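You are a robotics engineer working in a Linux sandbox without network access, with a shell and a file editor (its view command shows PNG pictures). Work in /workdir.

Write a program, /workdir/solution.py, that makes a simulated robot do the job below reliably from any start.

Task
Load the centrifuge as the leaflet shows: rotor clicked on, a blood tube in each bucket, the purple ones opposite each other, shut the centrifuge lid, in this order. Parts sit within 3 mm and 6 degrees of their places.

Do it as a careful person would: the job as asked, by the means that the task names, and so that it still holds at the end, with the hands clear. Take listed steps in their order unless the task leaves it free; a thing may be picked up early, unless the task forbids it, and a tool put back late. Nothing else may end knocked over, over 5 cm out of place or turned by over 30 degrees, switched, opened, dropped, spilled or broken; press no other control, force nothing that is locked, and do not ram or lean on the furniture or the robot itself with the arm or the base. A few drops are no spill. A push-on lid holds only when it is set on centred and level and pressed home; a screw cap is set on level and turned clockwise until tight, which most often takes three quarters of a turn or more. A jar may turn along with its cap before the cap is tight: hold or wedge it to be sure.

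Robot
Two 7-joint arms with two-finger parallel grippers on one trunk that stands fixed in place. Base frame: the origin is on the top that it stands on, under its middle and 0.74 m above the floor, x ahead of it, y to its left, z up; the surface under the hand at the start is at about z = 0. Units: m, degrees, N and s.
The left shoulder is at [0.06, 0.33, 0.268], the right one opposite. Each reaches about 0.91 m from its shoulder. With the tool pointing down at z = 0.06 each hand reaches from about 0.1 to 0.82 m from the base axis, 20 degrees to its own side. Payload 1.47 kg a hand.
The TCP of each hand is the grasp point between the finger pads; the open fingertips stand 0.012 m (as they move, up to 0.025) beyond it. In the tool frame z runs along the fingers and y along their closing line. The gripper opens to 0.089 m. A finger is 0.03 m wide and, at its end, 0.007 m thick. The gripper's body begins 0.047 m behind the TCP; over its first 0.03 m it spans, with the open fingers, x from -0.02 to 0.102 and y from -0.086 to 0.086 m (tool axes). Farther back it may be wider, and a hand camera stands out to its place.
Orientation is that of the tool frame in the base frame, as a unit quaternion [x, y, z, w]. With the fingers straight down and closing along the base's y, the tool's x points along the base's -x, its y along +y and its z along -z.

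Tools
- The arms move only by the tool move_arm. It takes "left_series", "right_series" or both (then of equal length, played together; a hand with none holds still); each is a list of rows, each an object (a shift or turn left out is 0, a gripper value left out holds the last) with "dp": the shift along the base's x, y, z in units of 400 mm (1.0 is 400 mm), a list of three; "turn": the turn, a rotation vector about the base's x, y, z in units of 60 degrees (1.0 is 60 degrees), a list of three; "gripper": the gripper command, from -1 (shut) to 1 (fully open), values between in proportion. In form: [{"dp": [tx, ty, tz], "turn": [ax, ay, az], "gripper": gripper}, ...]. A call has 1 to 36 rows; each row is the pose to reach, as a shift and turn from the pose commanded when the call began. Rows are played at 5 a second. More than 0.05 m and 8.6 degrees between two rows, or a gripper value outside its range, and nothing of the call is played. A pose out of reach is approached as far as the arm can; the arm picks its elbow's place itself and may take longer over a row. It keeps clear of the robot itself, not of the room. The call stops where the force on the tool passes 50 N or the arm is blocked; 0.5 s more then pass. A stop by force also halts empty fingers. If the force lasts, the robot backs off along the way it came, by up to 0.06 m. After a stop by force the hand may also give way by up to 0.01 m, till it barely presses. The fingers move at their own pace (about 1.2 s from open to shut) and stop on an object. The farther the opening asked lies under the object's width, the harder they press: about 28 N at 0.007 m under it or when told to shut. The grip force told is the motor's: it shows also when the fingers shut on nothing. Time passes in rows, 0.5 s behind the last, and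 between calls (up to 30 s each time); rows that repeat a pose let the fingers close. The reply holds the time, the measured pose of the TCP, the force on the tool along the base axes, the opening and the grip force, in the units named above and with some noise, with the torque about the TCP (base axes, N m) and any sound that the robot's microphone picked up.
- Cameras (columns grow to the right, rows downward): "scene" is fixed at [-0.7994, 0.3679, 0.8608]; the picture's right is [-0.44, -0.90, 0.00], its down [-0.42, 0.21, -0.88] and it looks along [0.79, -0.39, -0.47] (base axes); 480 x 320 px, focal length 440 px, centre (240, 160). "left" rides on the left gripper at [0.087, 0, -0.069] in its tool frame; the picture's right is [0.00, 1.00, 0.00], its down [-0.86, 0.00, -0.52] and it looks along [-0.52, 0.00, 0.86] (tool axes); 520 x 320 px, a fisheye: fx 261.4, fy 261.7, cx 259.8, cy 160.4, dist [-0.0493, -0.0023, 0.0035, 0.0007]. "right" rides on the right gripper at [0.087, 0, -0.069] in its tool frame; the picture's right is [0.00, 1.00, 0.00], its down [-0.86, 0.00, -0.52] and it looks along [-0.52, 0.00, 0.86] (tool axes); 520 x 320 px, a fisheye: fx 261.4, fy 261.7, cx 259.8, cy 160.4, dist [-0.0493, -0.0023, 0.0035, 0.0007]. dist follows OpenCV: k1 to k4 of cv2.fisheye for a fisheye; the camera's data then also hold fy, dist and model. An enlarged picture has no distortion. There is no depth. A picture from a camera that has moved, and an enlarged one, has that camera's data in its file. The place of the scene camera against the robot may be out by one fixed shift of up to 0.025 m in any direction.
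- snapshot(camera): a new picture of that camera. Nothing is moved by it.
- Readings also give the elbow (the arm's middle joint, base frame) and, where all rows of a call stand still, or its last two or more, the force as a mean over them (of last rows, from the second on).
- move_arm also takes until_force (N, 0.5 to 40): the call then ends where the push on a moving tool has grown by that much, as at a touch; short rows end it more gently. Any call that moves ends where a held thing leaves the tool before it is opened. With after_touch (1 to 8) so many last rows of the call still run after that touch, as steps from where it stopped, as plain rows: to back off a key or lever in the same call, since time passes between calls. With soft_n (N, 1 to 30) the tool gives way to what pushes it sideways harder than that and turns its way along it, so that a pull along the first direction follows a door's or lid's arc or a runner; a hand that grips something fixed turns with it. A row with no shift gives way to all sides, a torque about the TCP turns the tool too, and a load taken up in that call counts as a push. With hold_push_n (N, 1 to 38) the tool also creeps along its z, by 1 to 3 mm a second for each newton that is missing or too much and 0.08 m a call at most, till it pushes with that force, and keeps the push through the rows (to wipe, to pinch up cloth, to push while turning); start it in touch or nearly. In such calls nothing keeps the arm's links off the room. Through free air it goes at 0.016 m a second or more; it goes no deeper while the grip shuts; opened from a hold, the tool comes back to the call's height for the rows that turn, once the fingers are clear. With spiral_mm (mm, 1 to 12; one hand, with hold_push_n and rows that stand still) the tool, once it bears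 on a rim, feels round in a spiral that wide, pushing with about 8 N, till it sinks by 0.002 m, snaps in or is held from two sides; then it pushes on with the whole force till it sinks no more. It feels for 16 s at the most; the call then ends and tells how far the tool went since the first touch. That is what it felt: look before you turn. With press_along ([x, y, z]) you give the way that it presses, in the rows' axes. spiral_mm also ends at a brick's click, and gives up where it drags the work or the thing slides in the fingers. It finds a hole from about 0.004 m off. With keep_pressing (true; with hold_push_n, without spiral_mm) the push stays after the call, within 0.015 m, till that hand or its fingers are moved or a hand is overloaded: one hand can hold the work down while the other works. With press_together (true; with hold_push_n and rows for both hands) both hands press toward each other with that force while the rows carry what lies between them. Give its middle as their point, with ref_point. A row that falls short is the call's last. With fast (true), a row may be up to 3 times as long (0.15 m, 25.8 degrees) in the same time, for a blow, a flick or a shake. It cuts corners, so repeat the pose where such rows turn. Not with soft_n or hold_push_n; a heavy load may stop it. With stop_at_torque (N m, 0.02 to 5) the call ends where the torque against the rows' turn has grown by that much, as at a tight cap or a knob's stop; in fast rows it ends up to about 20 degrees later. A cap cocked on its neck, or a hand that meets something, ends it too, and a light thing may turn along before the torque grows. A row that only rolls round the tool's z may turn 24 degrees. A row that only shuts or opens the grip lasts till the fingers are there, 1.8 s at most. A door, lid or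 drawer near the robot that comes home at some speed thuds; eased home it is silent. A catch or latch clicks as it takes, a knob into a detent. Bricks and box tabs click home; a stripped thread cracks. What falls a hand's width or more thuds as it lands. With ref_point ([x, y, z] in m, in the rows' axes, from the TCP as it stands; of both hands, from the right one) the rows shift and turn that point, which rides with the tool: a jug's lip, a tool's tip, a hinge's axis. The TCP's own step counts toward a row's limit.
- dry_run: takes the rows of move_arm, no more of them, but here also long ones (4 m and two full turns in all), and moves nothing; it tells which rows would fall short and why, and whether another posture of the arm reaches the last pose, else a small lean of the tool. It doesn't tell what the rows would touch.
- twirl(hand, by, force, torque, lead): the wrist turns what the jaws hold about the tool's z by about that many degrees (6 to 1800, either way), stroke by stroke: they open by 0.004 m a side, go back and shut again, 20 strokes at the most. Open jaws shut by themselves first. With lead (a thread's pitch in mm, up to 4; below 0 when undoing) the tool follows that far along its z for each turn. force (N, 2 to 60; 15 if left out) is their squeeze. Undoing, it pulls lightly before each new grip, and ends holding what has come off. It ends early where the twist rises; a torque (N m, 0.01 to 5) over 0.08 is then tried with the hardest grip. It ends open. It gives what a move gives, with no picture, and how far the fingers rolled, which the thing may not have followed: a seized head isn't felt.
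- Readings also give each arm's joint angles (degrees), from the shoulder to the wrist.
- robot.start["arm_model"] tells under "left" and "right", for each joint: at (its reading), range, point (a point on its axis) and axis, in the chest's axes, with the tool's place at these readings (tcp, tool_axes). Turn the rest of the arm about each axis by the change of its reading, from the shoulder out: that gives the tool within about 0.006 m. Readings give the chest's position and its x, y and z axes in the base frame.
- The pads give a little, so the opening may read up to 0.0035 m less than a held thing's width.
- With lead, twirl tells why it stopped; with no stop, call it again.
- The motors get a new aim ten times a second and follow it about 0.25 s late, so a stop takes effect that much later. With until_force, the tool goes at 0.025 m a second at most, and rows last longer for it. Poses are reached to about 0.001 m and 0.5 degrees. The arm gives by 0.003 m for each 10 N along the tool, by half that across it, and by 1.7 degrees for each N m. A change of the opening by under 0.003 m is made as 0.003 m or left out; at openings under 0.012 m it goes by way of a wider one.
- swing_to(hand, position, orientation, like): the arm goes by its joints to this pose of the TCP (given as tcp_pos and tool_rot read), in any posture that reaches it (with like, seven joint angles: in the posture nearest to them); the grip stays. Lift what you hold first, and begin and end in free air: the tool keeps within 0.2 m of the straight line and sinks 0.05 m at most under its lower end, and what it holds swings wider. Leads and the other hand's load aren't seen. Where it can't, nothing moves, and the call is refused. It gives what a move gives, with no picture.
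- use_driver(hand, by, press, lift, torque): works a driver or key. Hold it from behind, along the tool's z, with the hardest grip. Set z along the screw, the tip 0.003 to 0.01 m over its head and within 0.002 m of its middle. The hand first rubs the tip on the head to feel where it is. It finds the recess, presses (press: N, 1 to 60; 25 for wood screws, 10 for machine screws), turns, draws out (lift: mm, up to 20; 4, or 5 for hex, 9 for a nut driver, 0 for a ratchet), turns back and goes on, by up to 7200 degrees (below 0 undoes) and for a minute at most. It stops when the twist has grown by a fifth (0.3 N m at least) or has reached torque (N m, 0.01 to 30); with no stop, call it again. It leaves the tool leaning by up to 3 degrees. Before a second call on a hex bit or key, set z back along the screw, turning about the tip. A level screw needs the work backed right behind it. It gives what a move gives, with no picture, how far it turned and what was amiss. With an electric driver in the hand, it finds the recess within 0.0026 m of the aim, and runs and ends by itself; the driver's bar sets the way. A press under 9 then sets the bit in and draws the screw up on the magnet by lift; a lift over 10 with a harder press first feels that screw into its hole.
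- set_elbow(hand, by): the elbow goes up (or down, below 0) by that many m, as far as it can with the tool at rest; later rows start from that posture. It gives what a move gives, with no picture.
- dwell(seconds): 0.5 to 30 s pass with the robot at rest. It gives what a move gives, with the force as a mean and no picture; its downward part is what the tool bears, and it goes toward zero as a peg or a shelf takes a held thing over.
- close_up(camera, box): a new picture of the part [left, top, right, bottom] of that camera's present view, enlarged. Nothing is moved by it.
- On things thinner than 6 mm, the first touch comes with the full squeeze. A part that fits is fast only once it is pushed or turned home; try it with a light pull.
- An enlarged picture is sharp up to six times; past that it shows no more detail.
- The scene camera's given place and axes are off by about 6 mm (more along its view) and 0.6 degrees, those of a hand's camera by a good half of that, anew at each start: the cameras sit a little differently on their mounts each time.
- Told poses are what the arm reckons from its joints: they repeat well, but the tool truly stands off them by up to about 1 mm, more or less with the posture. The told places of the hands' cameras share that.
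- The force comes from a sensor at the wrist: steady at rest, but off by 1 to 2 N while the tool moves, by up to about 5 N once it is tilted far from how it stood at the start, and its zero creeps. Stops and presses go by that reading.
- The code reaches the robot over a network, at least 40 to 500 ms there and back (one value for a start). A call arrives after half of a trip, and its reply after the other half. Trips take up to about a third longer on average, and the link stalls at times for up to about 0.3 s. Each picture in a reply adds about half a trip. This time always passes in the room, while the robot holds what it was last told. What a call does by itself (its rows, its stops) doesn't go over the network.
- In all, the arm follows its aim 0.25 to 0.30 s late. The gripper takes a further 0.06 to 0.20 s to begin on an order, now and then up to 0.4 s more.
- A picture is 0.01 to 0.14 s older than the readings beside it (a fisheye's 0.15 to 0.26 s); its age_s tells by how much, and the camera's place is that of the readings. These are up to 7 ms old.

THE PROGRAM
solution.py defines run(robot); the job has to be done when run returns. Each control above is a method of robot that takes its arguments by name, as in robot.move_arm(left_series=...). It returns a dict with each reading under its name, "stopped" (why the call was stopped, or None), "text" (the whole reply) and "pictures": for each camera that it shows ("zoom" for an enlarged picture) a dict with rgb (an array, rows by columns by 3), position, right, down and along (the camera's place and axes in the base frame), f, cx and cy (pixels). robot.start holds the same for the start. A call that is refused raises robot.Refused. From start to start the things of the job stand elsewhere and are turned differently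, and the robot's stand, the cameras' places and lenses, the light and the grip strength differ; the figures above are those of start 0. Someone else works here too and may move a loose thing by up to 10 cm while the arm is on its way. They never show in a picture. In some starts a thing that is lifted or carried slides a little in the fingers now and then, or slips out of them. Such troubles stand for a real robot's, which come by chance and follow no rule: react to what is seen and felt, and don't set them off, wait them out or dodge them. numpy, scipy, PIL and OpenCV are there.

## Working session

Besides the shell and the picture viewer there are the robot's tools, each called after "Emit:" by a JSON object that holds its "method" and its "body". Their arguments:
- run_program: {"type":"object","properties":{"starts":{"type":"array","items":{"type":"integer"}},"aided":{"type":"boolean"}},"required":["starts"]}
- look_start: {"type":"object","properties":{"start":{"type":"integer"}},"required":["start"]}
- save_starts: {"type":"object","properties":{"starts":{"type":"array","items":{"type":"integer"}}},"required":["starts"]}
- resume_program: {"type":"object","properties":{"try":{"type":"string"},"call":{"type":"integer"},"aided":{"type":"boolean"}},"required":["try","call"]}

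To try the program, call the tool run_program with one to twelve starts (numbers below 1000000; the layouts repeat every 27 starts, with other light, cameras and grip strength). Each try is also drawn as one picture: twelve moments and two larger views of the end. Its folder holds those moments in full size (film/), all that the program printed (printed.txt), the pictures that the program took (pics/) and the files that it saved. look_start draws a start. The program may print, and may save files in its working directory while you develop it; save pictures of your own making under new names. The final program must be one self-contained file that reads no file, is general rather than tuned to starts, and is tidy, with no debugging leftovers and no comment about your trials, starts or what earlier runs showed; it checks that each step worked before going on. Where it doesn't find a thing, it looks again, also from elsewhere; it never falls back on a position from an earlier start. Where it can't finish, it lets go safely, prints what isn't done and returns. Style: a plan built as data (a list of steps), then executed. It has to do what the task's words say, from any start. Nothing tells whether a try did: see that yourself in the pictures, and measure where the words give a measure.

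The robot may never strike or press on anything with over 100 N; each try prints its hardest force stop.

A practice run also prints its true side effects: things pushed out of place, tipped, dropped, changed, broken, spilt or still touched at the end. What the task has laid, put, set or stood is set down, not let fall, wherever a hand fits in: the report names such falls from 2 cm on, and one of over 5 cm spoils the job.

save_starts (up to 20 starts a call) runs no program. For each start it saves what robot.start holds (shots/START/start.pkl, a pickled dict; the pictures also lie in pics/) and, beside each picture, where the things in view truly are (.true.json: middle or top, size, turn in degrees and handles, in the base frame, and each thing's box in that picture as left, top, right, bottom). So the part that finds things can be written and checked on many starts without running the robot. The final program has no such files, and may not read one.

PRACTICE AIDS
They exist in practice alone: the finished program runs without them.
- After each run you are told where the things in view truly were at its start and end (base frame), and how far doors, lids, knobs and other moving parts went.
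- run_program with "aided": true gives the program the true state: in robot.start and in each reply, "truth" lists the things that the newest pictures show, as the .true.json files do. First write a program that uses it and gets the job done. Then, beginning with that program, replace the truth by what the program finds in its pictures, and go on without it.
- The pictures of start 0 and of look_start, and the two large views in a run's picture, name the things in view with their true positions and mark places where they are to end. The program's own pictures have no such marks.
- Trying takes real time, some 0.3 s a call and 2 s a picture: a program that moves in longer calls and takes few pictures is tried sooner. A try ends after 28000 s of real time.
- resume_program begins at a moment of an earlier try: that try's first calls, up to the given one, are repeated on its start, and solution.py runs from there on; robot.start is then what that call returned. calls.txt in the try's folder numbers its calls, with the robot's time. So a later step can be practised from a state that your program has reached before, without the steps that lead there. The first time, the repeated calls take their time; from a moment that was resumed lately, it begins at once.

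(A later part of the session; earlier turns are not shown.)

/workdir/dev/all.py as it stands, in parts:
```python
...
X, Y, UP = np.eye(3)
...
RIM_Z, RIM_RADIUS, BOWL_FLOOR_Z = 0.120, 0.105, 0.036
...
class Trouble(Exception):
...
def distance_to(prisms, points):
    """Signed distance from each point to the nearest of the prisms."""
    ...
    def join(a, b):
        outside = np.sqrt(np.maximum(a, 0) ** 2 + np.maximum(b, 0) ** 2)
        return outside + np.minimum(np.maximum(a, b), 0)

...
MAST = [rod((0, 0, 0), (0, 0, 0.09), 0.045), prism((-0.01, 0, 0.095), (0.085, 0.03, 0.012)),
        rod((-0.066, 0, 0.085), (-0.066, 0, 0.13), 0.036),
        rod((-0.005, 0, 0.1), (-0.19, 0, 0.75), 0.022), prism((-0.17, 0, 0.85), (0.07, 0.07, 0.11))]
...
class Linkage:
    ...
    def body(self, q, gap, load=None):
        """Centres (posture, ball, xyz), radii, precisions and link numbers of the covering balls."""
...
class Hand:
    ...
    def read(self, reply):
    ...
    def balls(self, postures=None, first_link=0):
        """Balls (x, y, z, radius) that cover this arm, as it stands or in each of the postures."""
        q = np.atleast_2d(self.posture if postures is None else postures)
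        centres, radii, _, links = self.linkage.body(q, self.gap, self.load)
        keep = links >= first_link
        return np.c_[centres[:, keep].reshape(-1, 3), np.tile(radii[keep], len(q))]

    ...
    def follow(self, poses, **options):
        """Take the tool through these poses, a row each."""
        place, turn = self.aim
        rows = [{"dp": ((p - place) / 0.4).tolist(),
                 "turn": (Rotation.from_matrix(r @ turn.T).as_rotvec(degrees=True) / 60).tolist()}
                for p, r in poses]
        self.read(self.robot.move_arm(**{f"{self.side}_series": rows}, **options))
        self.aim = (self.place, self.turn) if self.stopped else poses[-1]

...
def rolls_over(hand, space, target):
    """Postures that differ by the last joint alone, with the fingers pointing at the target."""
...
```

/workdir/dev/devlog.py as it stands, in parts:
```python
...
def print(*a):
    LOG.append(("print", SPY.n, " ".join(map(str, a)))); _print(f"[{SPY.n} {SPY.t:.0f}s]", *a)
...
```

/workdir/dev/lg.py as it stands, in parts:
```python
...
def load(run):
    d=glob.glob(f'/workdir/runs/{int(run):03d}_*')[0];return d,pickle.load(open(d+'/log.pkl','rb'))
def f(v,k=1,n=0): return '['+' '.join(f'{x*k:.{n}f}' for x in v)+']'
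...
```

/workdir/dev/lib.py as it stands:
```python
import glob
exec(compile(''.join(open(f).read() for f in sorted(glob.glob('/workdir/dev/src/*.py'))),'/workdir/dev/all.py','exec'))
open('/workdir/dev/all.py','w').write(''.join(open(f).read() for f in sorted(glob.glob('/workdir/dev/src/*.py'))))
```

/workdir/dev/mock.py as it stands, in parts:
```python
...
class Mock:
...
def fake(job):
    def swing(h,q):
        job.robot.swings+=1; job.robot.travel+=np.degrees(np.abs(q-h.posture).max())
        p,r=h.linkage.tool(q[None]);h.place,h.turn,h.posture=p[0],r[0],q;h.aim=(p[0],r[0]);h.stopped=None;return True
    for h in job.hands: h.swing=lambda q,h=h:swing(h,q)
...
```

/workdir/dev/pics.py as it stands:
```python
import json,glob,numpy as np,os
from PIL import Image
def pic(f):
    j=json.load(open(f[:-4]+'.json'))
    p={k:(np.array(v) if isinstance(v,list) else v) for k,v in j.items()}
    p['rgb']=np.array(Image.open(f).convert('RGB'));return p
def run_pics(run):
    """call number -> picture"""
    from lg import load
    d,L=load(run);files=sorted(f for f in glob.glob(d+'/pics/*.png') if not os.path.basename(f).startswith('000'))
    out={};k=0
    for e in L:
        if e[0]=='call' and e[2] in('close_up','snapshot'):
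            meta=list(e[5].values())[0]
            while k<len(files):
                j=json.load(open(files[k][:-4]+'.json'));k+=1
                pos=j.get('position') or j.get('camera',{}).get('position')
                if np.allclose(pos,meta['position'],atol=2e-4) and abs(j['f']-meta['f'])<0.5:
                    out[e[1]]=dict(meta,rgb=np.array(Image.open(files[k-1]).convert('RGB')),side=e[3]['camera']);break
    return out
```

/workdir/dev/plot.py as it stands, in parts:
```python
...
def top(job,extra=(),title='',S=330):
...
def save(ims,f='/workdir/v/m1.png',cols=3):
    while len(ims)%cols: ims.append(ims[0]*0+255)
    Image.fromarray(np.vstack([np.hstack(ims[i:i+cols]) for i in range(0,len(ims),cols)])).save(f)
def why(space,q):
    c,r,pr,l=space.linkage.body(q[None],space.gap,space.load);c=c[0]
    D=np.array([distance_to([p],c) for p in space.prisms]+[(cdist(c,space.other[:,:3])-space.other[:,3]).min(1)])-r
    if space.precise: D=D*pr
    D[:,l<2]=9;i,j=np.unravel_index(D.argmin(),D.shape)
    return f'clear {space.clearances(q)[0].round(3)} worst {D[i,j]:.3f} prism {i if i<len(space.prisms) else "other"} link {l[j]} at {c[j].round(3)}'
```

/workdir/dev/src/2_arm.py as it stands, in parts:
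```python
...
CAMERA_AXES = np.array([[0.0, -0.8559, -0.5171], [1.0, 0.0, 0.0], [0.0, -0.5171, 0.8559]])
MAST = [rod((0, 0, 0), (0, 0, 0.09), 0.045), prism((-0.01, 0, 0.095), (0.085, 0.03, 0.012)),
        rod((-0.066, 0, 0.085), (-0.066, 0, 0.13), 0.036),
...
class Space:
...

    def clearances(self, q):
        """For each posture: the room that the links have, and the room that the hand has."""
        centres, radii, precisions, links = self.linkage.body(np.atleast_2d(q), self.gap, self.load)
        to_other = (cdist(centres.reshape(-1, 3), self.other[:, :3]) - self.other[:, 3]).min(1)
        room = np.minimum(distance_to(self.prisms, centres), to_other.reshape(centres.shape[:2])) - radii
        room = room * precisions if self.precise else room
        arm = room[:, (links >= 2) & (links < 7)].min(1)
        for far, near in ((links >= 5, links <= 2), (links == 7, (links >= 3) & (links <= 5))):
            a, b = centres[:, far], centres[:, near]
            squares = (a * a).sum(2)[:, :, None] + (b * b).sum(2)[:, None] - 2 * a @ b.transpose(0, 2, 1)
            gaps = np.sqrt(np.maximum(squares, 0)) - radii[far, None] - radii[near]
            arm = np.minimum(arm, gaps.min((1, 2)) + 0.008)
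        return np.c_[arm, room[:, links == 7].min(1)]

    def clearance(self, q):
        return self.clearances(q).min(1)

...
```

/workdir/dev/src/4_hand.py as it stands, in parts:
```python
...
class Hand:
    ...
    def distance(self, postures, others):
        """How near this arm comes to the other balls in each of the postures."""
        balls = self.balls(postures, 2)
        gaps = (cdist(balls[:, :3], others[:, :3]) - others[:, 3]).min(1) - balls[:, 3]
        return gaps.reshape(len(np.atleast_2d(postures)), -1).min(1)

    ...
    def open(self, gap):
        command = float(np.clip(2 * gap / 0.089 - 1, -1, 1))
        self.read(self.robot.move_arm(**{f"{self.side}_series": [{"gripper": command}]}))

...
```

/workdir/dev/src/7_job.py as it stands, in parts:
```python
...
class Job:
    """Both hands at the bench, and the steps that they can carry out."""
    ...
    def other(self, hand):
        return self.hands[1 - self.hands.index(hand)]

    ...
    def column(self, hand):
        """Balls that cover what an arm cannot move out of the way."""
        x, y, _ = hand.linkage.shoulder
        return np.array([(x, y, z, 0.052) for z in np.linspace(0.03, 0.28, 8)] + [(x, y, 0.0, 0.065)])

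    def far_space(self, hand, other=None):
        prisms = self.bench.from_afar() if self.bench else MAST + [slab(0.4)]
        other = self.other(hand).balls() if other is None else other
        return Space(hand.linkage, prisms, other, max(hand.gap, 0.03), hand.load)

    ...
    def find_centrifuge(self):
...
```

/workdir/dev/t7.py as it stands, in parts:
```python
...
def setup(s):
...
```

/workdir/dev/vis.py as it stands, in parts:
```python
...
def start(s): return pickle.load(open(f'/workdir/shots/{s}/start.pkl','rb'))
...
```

```bash
cd /workdir; sed -i "s|d=glob.glob(f'/workdir/runs/{int(run):03d}_\*')\[0\]|r,_,s=str(run).partition(':');d=glob.glob(f'/workdir/runs/{int(r):03d}_start{s or \"*\"}')[0]|" dev/lg.py; python3 dev/lg.py 13:38 100 142 | cut -c1-220; echo; python3 dev/lg.py 13:48 54 67 | cut -c1-160; echo;  python3 dev/lg.py 13:31 64 73 | cut -c1-160
```

```text
100 175s r swing [290.8 67.6 329.5] F[1.0 -0.2 0.1] g27.3 q[53 -4 6 104 0 79 7] dq7 
101 178s r swing [278.9 325.4 233.8] F[0.8 -0.1 0.4] g27.3 q[69 48 0 47 7 82 113] dq0 
102 close_up right
   fit bucket 2 [277.6 326.9 225.7] d [0.1 0.2 -0.5] tilt 0.0 share 0.64
103 180s r move_ [278.5 324.3 184.6] F[0.3 0.0 0.2] g27.3 2r [-0 -0 -49] 
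104 184s r move_ [278.0 324.5 128.5] F[0.4 -0.8 1.7] g27.3 16r [0 0 -63]until_force=4 STOP stopped in row 16  
105 185s r move_ [278.1 324.5 128.3] F[0.7 -0.3 0.8] g38.0 1r  
106 186s r move_ [278.3 324.7 214.2] F[0.7 -0.1 -0.3] g38.0 4r [0 0 86] 
107 close_up right
   fit bucket 3 [276.8 326.9 116.0] d [0.1 0.3 -2.0] tilt 0.0 share 0.70
   chosen bucket [288 -26] right 1.1 lean 0
108 188s r move_ [278.4 324.9 214.9] F[0.7 -0.1 0.3] g52.8 1r  
109 191s r swing [288.4 -26.6 185.0] F[0.6 -0.1 0.6] g52.8 q[54 -14 -1 140 -0 55 113] dq1 
110 192s r swing [288.5 -25.5 134.3] F[0.9 0.1 0.4] g52.8 q[53 -9 -0 144 0 46 113] dq0 
111 close_up right
   fit bucket 2 [286.0 -28.6 64.0] d [0.3 3.5 0.0] tilt 0.0 share 0.81
   fit bucket 2 [287.9 -33.2 64.0] d [-0.6 3.0 0.0] tilt 0.0 share 0.23
   fit bucket 2 [287.4 -38.0 64.0] d [-3.9 2.3 0.0] tilt 0.0 share 0.20
   fit bucket 2 [286.0 -28.6 64.0] d [3.2 -0.7 0.0] tilt 0.0 share 0.81
112 193s r move_ [286.1 -28.4 135.0] F[0.8 0.0 0.8] g52.8 1r [-2 -3 -0] 
113 196s r move_ [286.1 -28.6 71.9] F[0.5 -0.5 0.4] g52.8 13r [0 0 -63]until_force=6 
114 198s r move_ [286.0 -28.6 71.9] F[0.5 -0.5 0.5] g26.8 1r  
115 200s r move_ [286.0 -28.8 181.6] F[0.8 -0.1 -0.1] g26.8 7r [0 0 110] 
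116 202s r swing [295.5 -32.2 330.0] F[1.1 0.1 0.5] g26.8 q[49 -19 2 120 1 80 112] dq2 
117 205s r swing [290.1 281.1 234.2] F[0.9 -0.3 0.7] g26.8 q[68 40 2 59 -1 81 -5] dq2 
118 close_up right
   fit bucket 2 [290.7 280.3 226.3] d [-0.2 0.0 0.2] tilt 0.0 share 0.39
119 206s r move_ [290.4 280.9 184.7] F[0.3 0.1 0.8] g26.8 2r [0 0 -50] 
120 209s r move_ [289.8 281.1 150.9] F[-1.3 2.0 -0.4] g26.8 16r [0 0 -63]until_force=4 STOP stopped in row 10  
121 211s r move_ [289.5 281.5 127.7] F[-1.7 2.5 1.3] g26.8 8r [0 0 -30]until_force=6 STOP stopped in row 8 ( 
122 212s r move_ [290.4 281.3 127.4] F[0.7 0.2 0.4] g38.0 1r  
123 214s r move_ [290.9 280.1 214.3] F[0.7 -0.2 0.0] g38.0 4r [1 -0 87] 
124 close_up right
   fit bucket 3 [289.3 280.3 108.5] d [-0.9 -0.2 -9.5] tilt 0.0 share 0.42
  ## hang a bucket in ring 4: the bucket is not in its seat
   chosen bucket [407 87] right 0.8 lean 0
125 216s r move_ [291.0 280.3 214.7] F[1.0 0.1 0.4] g52.8 1r  
126 218s r swing [407.8 86.4 185.7] F[0.4 0.2 0.5] g52.8 q[49 16 1 104 -0 60 65] dq1 
127 219s r swing [407.1 86.5 135.4] F[0.4 -0.1 0.2] g52.8 q[49 19 1 108 -0 53 65] dq1 
128 close_up right
   fit bucket 2 [408.8 86.1 64.0] d [1.6 -3.4 0.0] tilt 0.0 share 0.78
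   fit bucket 2 [408.8 86.1 64.0] d [-3.2 -1.9 0.0] tilt 0.0 share 0.78
   fit bucket 2 [412.9 85.8 64.0] d [-3.9 -0.8 0.0] tilt 0.0 share 0.25
   fit bucket 2 [408.8 86.1 64.0] d [6.4 -4.8 0.0] tilt 0.0 share 0.77
129 220s r move_ [409.0 85.5 135.1] F[0.2 -0.2 0.6] g52.8 1r [1 -0 -0] 
130 224s r move_ [408.7 85.9 71.8] F[0.5 0.5 0.2] g52.8 13r [0 0 -63]until_force=6 
131 225s r move_ [408.6 85.8 71.5] F[0.4 0.4 0.4] g26.5 1r  
132 227s r move_ [408.4 86.0 181.9] F[0.4 -0.2 0.3] g26.5 7r [0 0 110] 
133 229s r swing [339.1 134.4 330.2] F[0.7 -0.1 -0.3] g26.5 q[59 13 -0 84 0 83 66] dq0 
134 231s r swing [289.8 280.7 233.3] F[0.9 -0.3 0.6] g26.5 q[68 39 2 60 -1 80 -5] dq2 
135 close_up right
   fit bucket 2 [291.2 280.1 226.3] d [-0.0 0.0 0.8] tilt 0.0 share 0.46
136 232s r move_ [290.7 281.5 189.0] F[-0.1 -0.7 8.1] g26.5 2r [0 0 -50] 
137 234s r move_ [290.8 281.4 189.0] F[0.6 0.1 1.3] g26.5 16r [0 0 -63]until_force=4 STOP stopped in row 3 ( 
138 235s r move_ [289.9 280.1 188.7] F[0.3 -0.4 1.4] g26.5 18r [0 0 -68]until_force=6 STOP stopped in row 3 ( 
139 236s r move_ [290.5 281.1 188.9] F[0.6 -0.2 1.5] g26.5 18r [0 0 -68]until_force=8 STOP stopped in row 4 ( 
140 238s r move_ [290.1 280.8 188.5] F[0.4 -0.1 1.6] g26.0 18r [0 0 -68]until_force=10 STOP stopped in row 4 ( 
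141 255s r move_ [295.8 283.6 188.4] F[-4.7 3.1 8.6] g26.0 2r [0 0 0]hold_push_n=8 spiral_mm=6 press_along=[0, 0, -1] the right tool went since the first touch: [0.0058, 0.0024, 0.0]
142 256s r move_ [300.8 278.1 224.4] F[0.7 0.0 0.1] g26.0 2r [0 0 45] 
  ## hang a bucket in ring 4: the bucket did not go into its seat

54 86s l swing [-55.4 133.6 571.2] F[0.3 -0.4 0.2] g47.5 q[77 -36 26 84 1 121 60] dq2 
55 88s l swing [-255.3 305.6 568.5] F[0.0 -0.1 0.2] g47.5 q[101 -33 51 74 2 118 60] dq3 
56 90s r swing [-50.3 -168.9 727.1] F[-0.1 -0.4 0.1] g52.8 q[78 -22 33 41 -10 130 -89] dq2 
57 92s r swing [94.5 -72.6 539.8] F[-0.1 -0.3 0.1] g52.8 q[82 -26 0 87 -0 119 -134] dq0 
58 96s r swing [247.4 266.6 278.3] F[-0.1 0.0 -0.1] g52.8 q[69 18 5 90 -3 58 53] dq4 
59 REFUSED swing_to [82 24 0 103 7 47 138] it found no way there; nothing moved
  ## hang a bucket in ring 1: no free way for the right arm
   chosen bucket [118 265] right 6.5 lean -8
60 100s r move_ [247.4 266.5 278.3] F[-0.4 -0.1 0.1] g52.8 1r  
61 REFUSED swing_to [57 27 29 103 -10 47 149] it found no way there; nothing moved
  ## hang a bucket in ring 1: no free way for the right arm
   chosen bucket [118 265] right 6.6 lean -8
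62 104s r move_ [247.4 266.5 278.3] F[-0.2 -0.1 0.0] g52.8 1r  
63 106s r swing [196.8 24.3 430.0] F[-0.1 -0.1 -0.1] g52.8 q[64 -16 4 100 1 96 52] dq5 
64 REFUSED swing_to [107 27 -29 102 23 50 128] it found no way there; nothing moved
  ## hang a bucket in ring 1: no free way for the right arm
   chosen bucket [118 265] right 7.5 lean -8
65 110s r move_ [196.9 24.3 430.1] F[0.0 -0.2 -0.1] g52.8 1r  
66 113s r swing [219.4 278.6 269.8] F[-0.3 -0.2 -0.4] g52.8 q[106 19 -38 96 26 52 71] dq3 
67 REFUSED swing_to [129 38 -57 101 44 58 115] it found no way there; nothing moved
  ## hang a bucket in ring 1: no free way for the right arm
  ## Not done: hang a bucket in ring 1; hang a bucket in ring 2; hang a bucket in ring 3; hang a bucket in ring 4; hang a bucket in ring 5; hang a bucket in rin

64 112s l move_ [-198.5 138.6 552.2] F[-0.1 0.5 -0.2] g52.8 1r  
65 120s r swing [159.9 -192.8 540.4] F[-0.7 0.3 0.0] g38.0 q[51 -39 1 94 1 125 32] dq3 
66 122s r swing [-171.0 -211.8 706.2] F[-0.6 0.2 -0.2] g38.0 q[107 -32 24 64 3 110 32] dq4 
67 126s l swing [55.5 159.9 540.3] F[-0.3 0.3 0.3] g52.8 q[91 -39 0 94 0 125 125] dq0 
68 128s l swing [251.7 -291.8 257.8] F[-0.1 0.4 0.3] g52.8 q[71 27 5 78 -9 64 109] dq0 
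69 REFUSED swing_to [80 37 0 80 0 63 125] it found no way there; nothing moved
  ## hang a bucket in ring 2: no free way for the left arm
   chosen bucket [165 -295] left 9.5 lean 0
70 133s l move_ [252.7 -291.8 258.0] F[-0.2 0.3 0.1] g52.8 1r  
71 135s r swing [-111.4 -292.7 630.6] F[-0.6 0.2 0.3] g38.0 q[72 -39 39 55 1 145 30] dq2 
  ## hang a bucket in ring 2: no free way for the left arm
   chosen bucket [165 -295] left 9.5 lean 0
72 140s l move_ [252.5 -291.9 258.2] F[-0.5 0.2 0.1] g52.8 1r  
  ## hang a bucket in ring 2: no free way for the left arm
   chosen bucket [165 -295] left 9.5 lean 0
73 144s l move_ [252.5 -291.9 258.2] F[-0.4 0.1 0.0] g52.8 1r  
  ## hang a bucket in ring 2: no free way for the left arm
  ## Not done: hang a bucket in ring 2; hang a bucket in ring 3; hang a bucket in ring 4; hang a bucket in ring 5; hang a bucket in ring 6; put a red tube in bu
```

```bash
cd /workdir/dev; OMP_NUM_THREADS=1 python3 fv.py 13:38 112 119 124 129 137
```

```text
(no output)
```

View /workdir/v/m1.png

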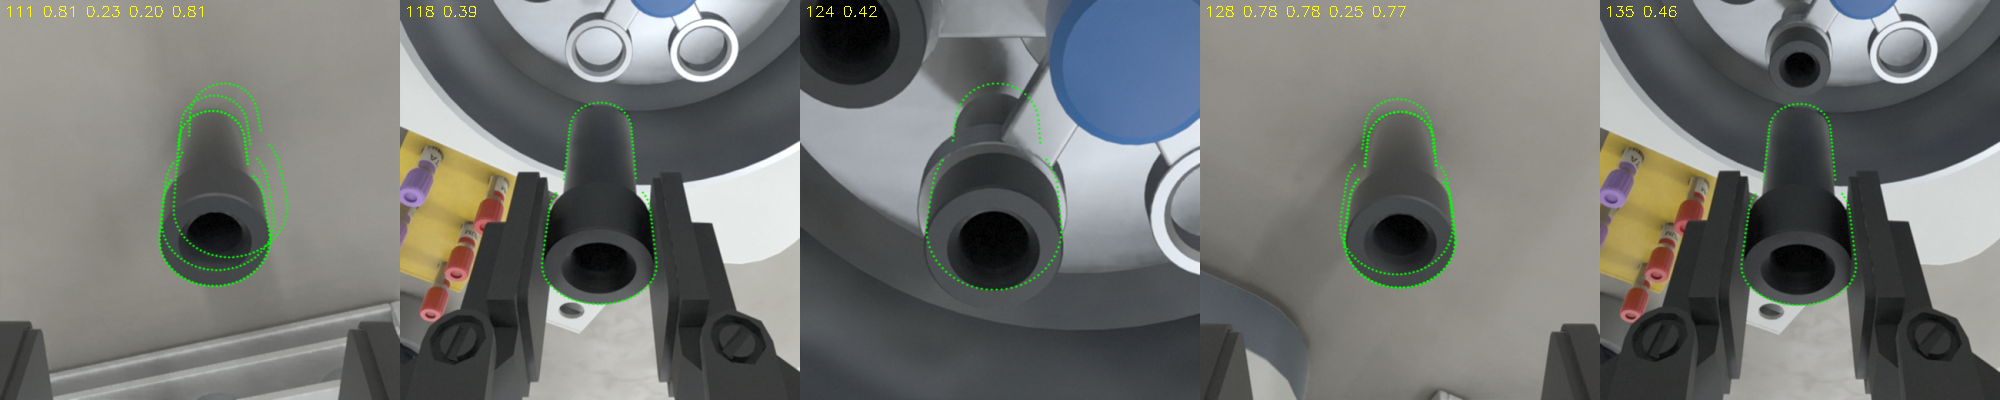

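```bash
cd /workdir/dev; cat > t9.py <<'EOF'
from t7 import *
from lg import load
from plot import *
import pickle
def parts(h,o,q):
    c,r,pr,l=h.linkage.body(q[None],h.gap);c=c[0];ob=o.balls()
    d=(cdist(c,ob[:,:3])-ob[:,3]).min(1)-r;m=distance_to(MAST,c)-r;out=[]
    for far,near in ((l>=5,l<=2),(l==7,(l>=3)&(l<=5))):
        g=cdist(c[far],c[near])-r[far,None]-r[near];i,j=np.unravel_index(g.argmin(),g.shape);out.append(f'{g.min():.3f}({l[far][i]}-{l[near][j]})')
    k=np.where(l>=2,d,9).argmin()
    return d[k],f'other {d[k]:.3f} (l{l[k]} r{r[k]:.3f}) mast {m[l>=2].min():.3f} self '+' '.join(out),min(m[l>=2].min(),9),min(float(o_[:o_.index("(")]) for o_ in out)
for run in ('8','10','11','12','13:38','13:48','13:31'):
    job,B=setup(0);H={h.side:h for h in job.hands}
    d,LOG=load(run);best=[9,9,9]
    for e in LOG:
        if e[0]=='call' and e[2] in('swing_to','move_arm'):
            for h in job.hands:h.read(e[4])
            h=H[e[3].get('hand') or [k[:-7] for k in e[3] if k.endswith('_series')][0]]
            a=parts(h,job.other(h),h.posture);best=np.minimum(best,[a[0],a[2],a[3]])
        if e[0]=='refused':
            h=H[e[3]['hand']];print('  ',run,e[1],parts(h,job.other(h),np.radians(e[3]['like']))[1])
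    print(run,'closest accepted: other/mast/self',best.round(3))
EOF
OMP_NUM_THREADS=1 python3 t9.py; ls ../runs/013_start37/pics; python3 -c "
from lg import *
print(load('13:37')[1][:3])" | cut -c1-600
```

```text
   8 55 other -0.042 (l7 r0.022) mast 0.144 self 0.294(5-2) 0.066(7-5)
   8 57 other -0.027 (l7 r0.018) mast 0.139 self 0.280(5-2) 0.066(7-5)
   8 59 other -0.042 (l7 r0.022) mast 0.168 self 0.298(5-2) 0.066(7-5)
   8 61 other -0.027 (l7 r0.018) mast 0.165 self 0.287(5-2) 0.066(7-5)
   8 64 other -0.048 (l7 r0.022) mast 0.096 self 0.280(5-2) 0.065(7-5)
   8 66 other -0.016 (l7 r0.022) mast 0.086 self 0.275(5-2) 0.065(7-5)
   8 68 other -0.013 (l7 r0.022) mast 0.158 self 0.268(5-2) 0.064(7-5)
8 closest accepted: other/mast/self [0.074 0.069 0.06 ]
   10 60 other 0.332 (l6 r0.046) mast 0.162 self 0.016(7-0) 0.063(7-5)
   10 71 other 0.336 (l7 r0.022) mast 0.153 self 0.004(7-1) 0.062(7-5)
10 closest accepted: other/mast/self [0.013 0.037 0.013]
   11 14 other 0.014 (l7 r0.022) mast 0.149 self 0.235(5-2) 0.066(7-5)
   11 80 other 0.204 (l7 r0.020) mast -0.008 self 0.146(5-2) 0.061(7-5)
11 closest accepted: other/mast/self [ 0.001 -0.     0.031]
12 closest accepted: other/mast/self [0.033 0.018 0.055]
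13:38 closest accepted: other/mast/self [0.066 0.029 0.057]
   13:48 59 other 0.026 (l7 r0.040) mast 0.141 self 0.243(5-2) 0.067(7-5)
   13:48 61 other 0.026 (l7 r0.040) mast 0.167 self 0.246(5-2) 0.066(7-5)
   13:48 64 other 0.026 (l7 r0.040) mast 0.107 self 0.238(5-2) 0.065(7-5)
   13:48 67 other 0.026 (l7 r0.040) mast 0.058 self 0.235(5-2) 0.064(7-5)
13:48 closest accepted: other/mast/self [0.076 0.032 0.023]
   13:31 69 other 0.017 (l7 r0.040) mast 0.130 self 0.277(5-2) 0.065(7-5)
13:31 closest accepted: other/mast/self [0.078 0.057 0.041]
000_left.json
000_left.png
000_right.json
000_right.png
000_scene.json
000_scene.png
[('enter', 0, 'make_way', ['left', None]), ('print', 0, 'measure the centrifuge: no free way for the left arm'), ('enter', 0, 'make_way', ['left', None])]
```

Emit:
{"method": "save_starts", "body": {"starts": [37]}}

```text
shots/37: start.pkl, pics/000_scene.true.json, pics/000_right.true.json, pics/000_left.true.json
```

```bash
cd /workdir; python3 - <<'EOF'
p='dev/src/2_arm.py';s=open(p).read()
a=s.index('    def clearances(self, q):');b=s.index('    def clearance(self, q):')
s=s[:a]+'''    def clearances(self, q):
        """For each posture: the room that the links have, and the room that the hand has."""
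        centres, radii, precisions, links = self.linkage.body(np.atleast_2d(q), self.gap, self.load)
        room = (distance_to(self.prisms, centres) - radii) * (precisions if self.precise else 1)
        to_other = (cdist(centres.reshape(-1, 3), self.other[:, :3]) - self.other[:, 3]).min(1)
        room = np.minimum(room, to_other.reshape(room.shape) - SHYNESS * radii)
        arm = room[:, (links >= 2) & (links < 7)].min(1)
        for far, near in ((links >= 5, links <= 2), (links == 7, (links >= 3) & (links <= 5))):
            a, b = centres[:, far], centres[:, near]
            squares = (a * a).sum(2)[:, :, None] + (b * b).sum(2)[:, None] - 2 * a @ b.transpose(0, 2, 1)
            gaps = np.sqrt(np.maximum(squares, 0)) - radii[far, None] - radii[near]
            arm = np.minimum(arm, gaps.min((1, 2)) - 0.008)
        return np.c_[arm, room[:, links == 7].min(1)]

'''+s[b:]
s=s.replace('''MAST = [''','''SHYNESS = 1.55           # the arms keep apart as if they were so much thicker
MAST = [''',1)
open(p,'w').write(s)
p='dev/src/4_hand.py';s=open(p).read()
s=s.replace("- others[:, 3]).min(1) - balls[:, 3]","- others[:, 3]).min(1) - SHYNESS * balls[:, 3]")
open(p,'w').write(s)
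EOF
cd dev; cat > t13.py <<'EOF'
from mock import *
from plot import *
d=vis.start(37);job=Job(Mock(d));fake(job);job.find_centrifuge();B=job.bench;print(B.spindle,B.degrees)
L,R=job.hands;sp=job.far_space(L);print(np.degrees(L.posture).round(),why(sp,L.posture))
P=rolls_over(L,job.far_space(L,job.column(R)),B.spindle+RIM_Z*UP);print(np.degrees(P[0]).round(),why(sp,P[0]))
for q in np.linspace(L.posture,P[0],8): print(why(sp,q))
save([top(job,[L.balls(P[0])])],cols=1)
EOF
OMP_NUM_THREADS=1 python3 t13.py
```

```text
[0.4479 0.0011 0.    ] 2.0
[  13.   -8.   23.   63.    4.  125. -141.] clear [-0.004  0.21 ] worst -0.004 prism 5 link 4 at [0.108 0.376 0.57 ]
[  40.    7.    0.  104.   -0.   70. -135.] clear [0.036 0.054] worst 0.036 prism 5 link 4 at [0.178 0.338 0.553]
clear [-0.004  0.21 ] worst -0.004 prism 5 link 4 at [0.108 0.376 0.57 ]
clear [-0.002  0.164] worst -0.002 prism 5 link 4 at [0.12  0.374 0.568]
clear [0.001 0.122] worst 0.001 prism 5 link 4 at [0.131 0.371 0.566]
clear [0.005 0.089] worst 0.005 prism 5 link 4 at [0.142 0.367 0.563]
clear [0.011 0.075] worst 0.011 prism 5 link 4 at [0.152 0.362 0.561]
clear [0.018 0.057] worst 0.018 prism 5 link 4 at [0.162 0.355 0.558]
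clear [0.027 0.055] worst 0.027 prism 5 link 4 at [0.17  0.347 0.556]
clear [0.036 0.054] worst 0.036 prism 5 link 4 at [0.178 0.338 0.553]
```

View /workdir/v/m1.png

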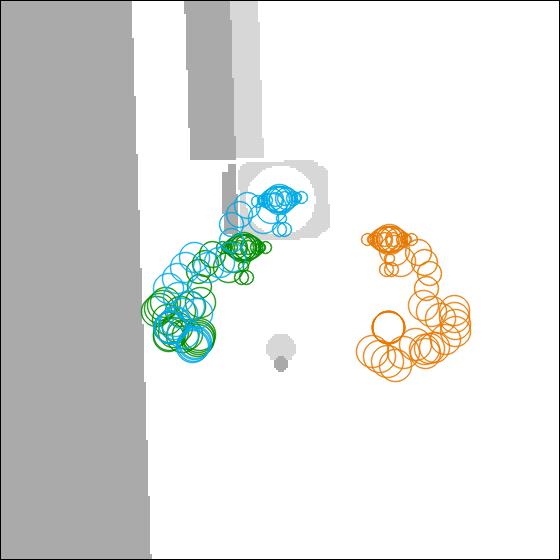

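```bash
cd /workdir; for r in 12 13:38 13:48 13:31; do python3 dev/lg.py $r | grep -A6 -B1 'until_force=30' | grep move | cut -c1-120; echo; done
```

```text
41 71s r move_ [385.7 -180.6 139.0] F[-0.7 0.6 1.0] g27.7 10r [0 0 -37]until_force=4 STOP stopped in row 10  
42 76s r move_ [386.1 -178.9 133.7] F[-10.9 -2.6 26.0] g27.7 23r [0 0 -18]until_force=30 heard: snap
43 77s r move_ [386.0 -178.9 133.7] F[9.8 4.8 -17.8] g27.7 1r [0 2 21] 
44 78s r move_ [386.0 -178.9 133.7] F[9.7 4.8 -18.3] g27.7 1r [-0 0 -1]until_force=5 
45 79s r move_ [386.1 -178.9 133.7] F[2.0 0.8 -2.7] g27.7 1r [0 0 -7] 
46 81s r move_ [386.1 -178.8 133.6] F[0.3 0.1 0.2] g47.6 1r  
47 82s r move_ [386.5 -179.4 215.0] F[-0.1 0.1 -0.1] g47.6 4r [0 0 81] 

40 69s l move_ [325.4 312.7 140.7] F[-3.8 1.0 -0.2] g28.1 5r [0 0 -18]until_force=8 STOP stopped in row 5 ( 
41 74s l move_ [325.0 312.3 133.2] F[-4.0 1.2 1.1] g27.6 23r [0 0 -18]until_force=30 STOP stopped in row 22  heard: snap
42 75s l move_ [325.0 312.3 133.2] F[-2.8 1.2 -1.8] g27.6 1r [-0 -0 0] 
43 76s l move_ [325.0 312.3 133.2] F[-6.8 1.8 1.9] g27.6 7r [0 0 7]until_force=5 STOP stopped in row 3 ( 
44 77s l move_ [325.0 312.3 133.2] F[-6.5 1.4 1.3] g27.6 1r [0 0 -0] 
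45 79s l move_ [325.0 312.3 133.1] F[-0.5 0.0 0.0] g47.6 1r  
46 81s l move_ [326.0 311.9 215.2] F[-0.6 -0.2 0.2] g47.6 4r [0 0 82] 

44 69s l move_ [345.6 299.7 139.1] F[-0.9 0.1 -0.9] g27.6 3r [0 0 -10]until_force=6 STOP stopped in row 3 ( 
45 73s l move_ [345.2 299.6 137.2] F[-4.4 0.2 3.2] g27.6 23r [0 0 -18]until_force=30 STOP stopped in row 17  heard: snap
46 74s l move_ [345.2 299.6 137.2] F[-3.4 1.6 -0.6] g27.6 1r [-0 -0 1] 
47 75s l move_ [345.2 299.6 137.2] F[-1.7 0.1 0.6] g27.6 7r [0 0 6]until_force=5 STOP stopped in row 3 ( 
48 76s l move_ [345.2 299.6 137.2] F[-4.1 1.8 1.9] g27.6 1r [0 0 -0] 
49 78s l move_ [345.2 299.6 137.2] F[0.2 -0.5 0.2] g47.5 1r  
50 79s l move_ [345.7 299.3 214.8] F[-0.1 -0.3 0.0] g47.5 4r [0 0 78] 

39 67s r move_ [385.7 -251.0 138.7] F[-1.1 -1.0 0.7] g27.9 10r [0 0 -37]until_force=4 STOP stopped in row 10  
40 72s r move_ [385.7 -251.0 133.2] F[-0.8 0.1 0.9] g27.9 23r [0 0 -18]until_force=30 STOP stopped in row 23  heard: sna
41 73s r move_ [385.7 -251.0 133.2] F[0.6 0.4 -2.0] g27.9 1r [0 0 0] 
42 75s r move_ [385.7 -251.0 133.2] F[0.2 0.2 -2.5] g27.9 7r [0 0 7]until_force=5 STOP stopped in row 4 ( 
43 76s r move_ [385.7 -251.0 133.2] F[0.1 0.1 -2.5] g27.9 1r [0 0 -0] 
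44 77s r move_ [385.8 -251.0 133.2] F[-0.6 -0.4 0.4] g47.7 1r  
45 79s r move_ [385.5 -251.2 215.5] F[-0.7 0.2 0.1] g47.7 4r [0 0 82] 
```

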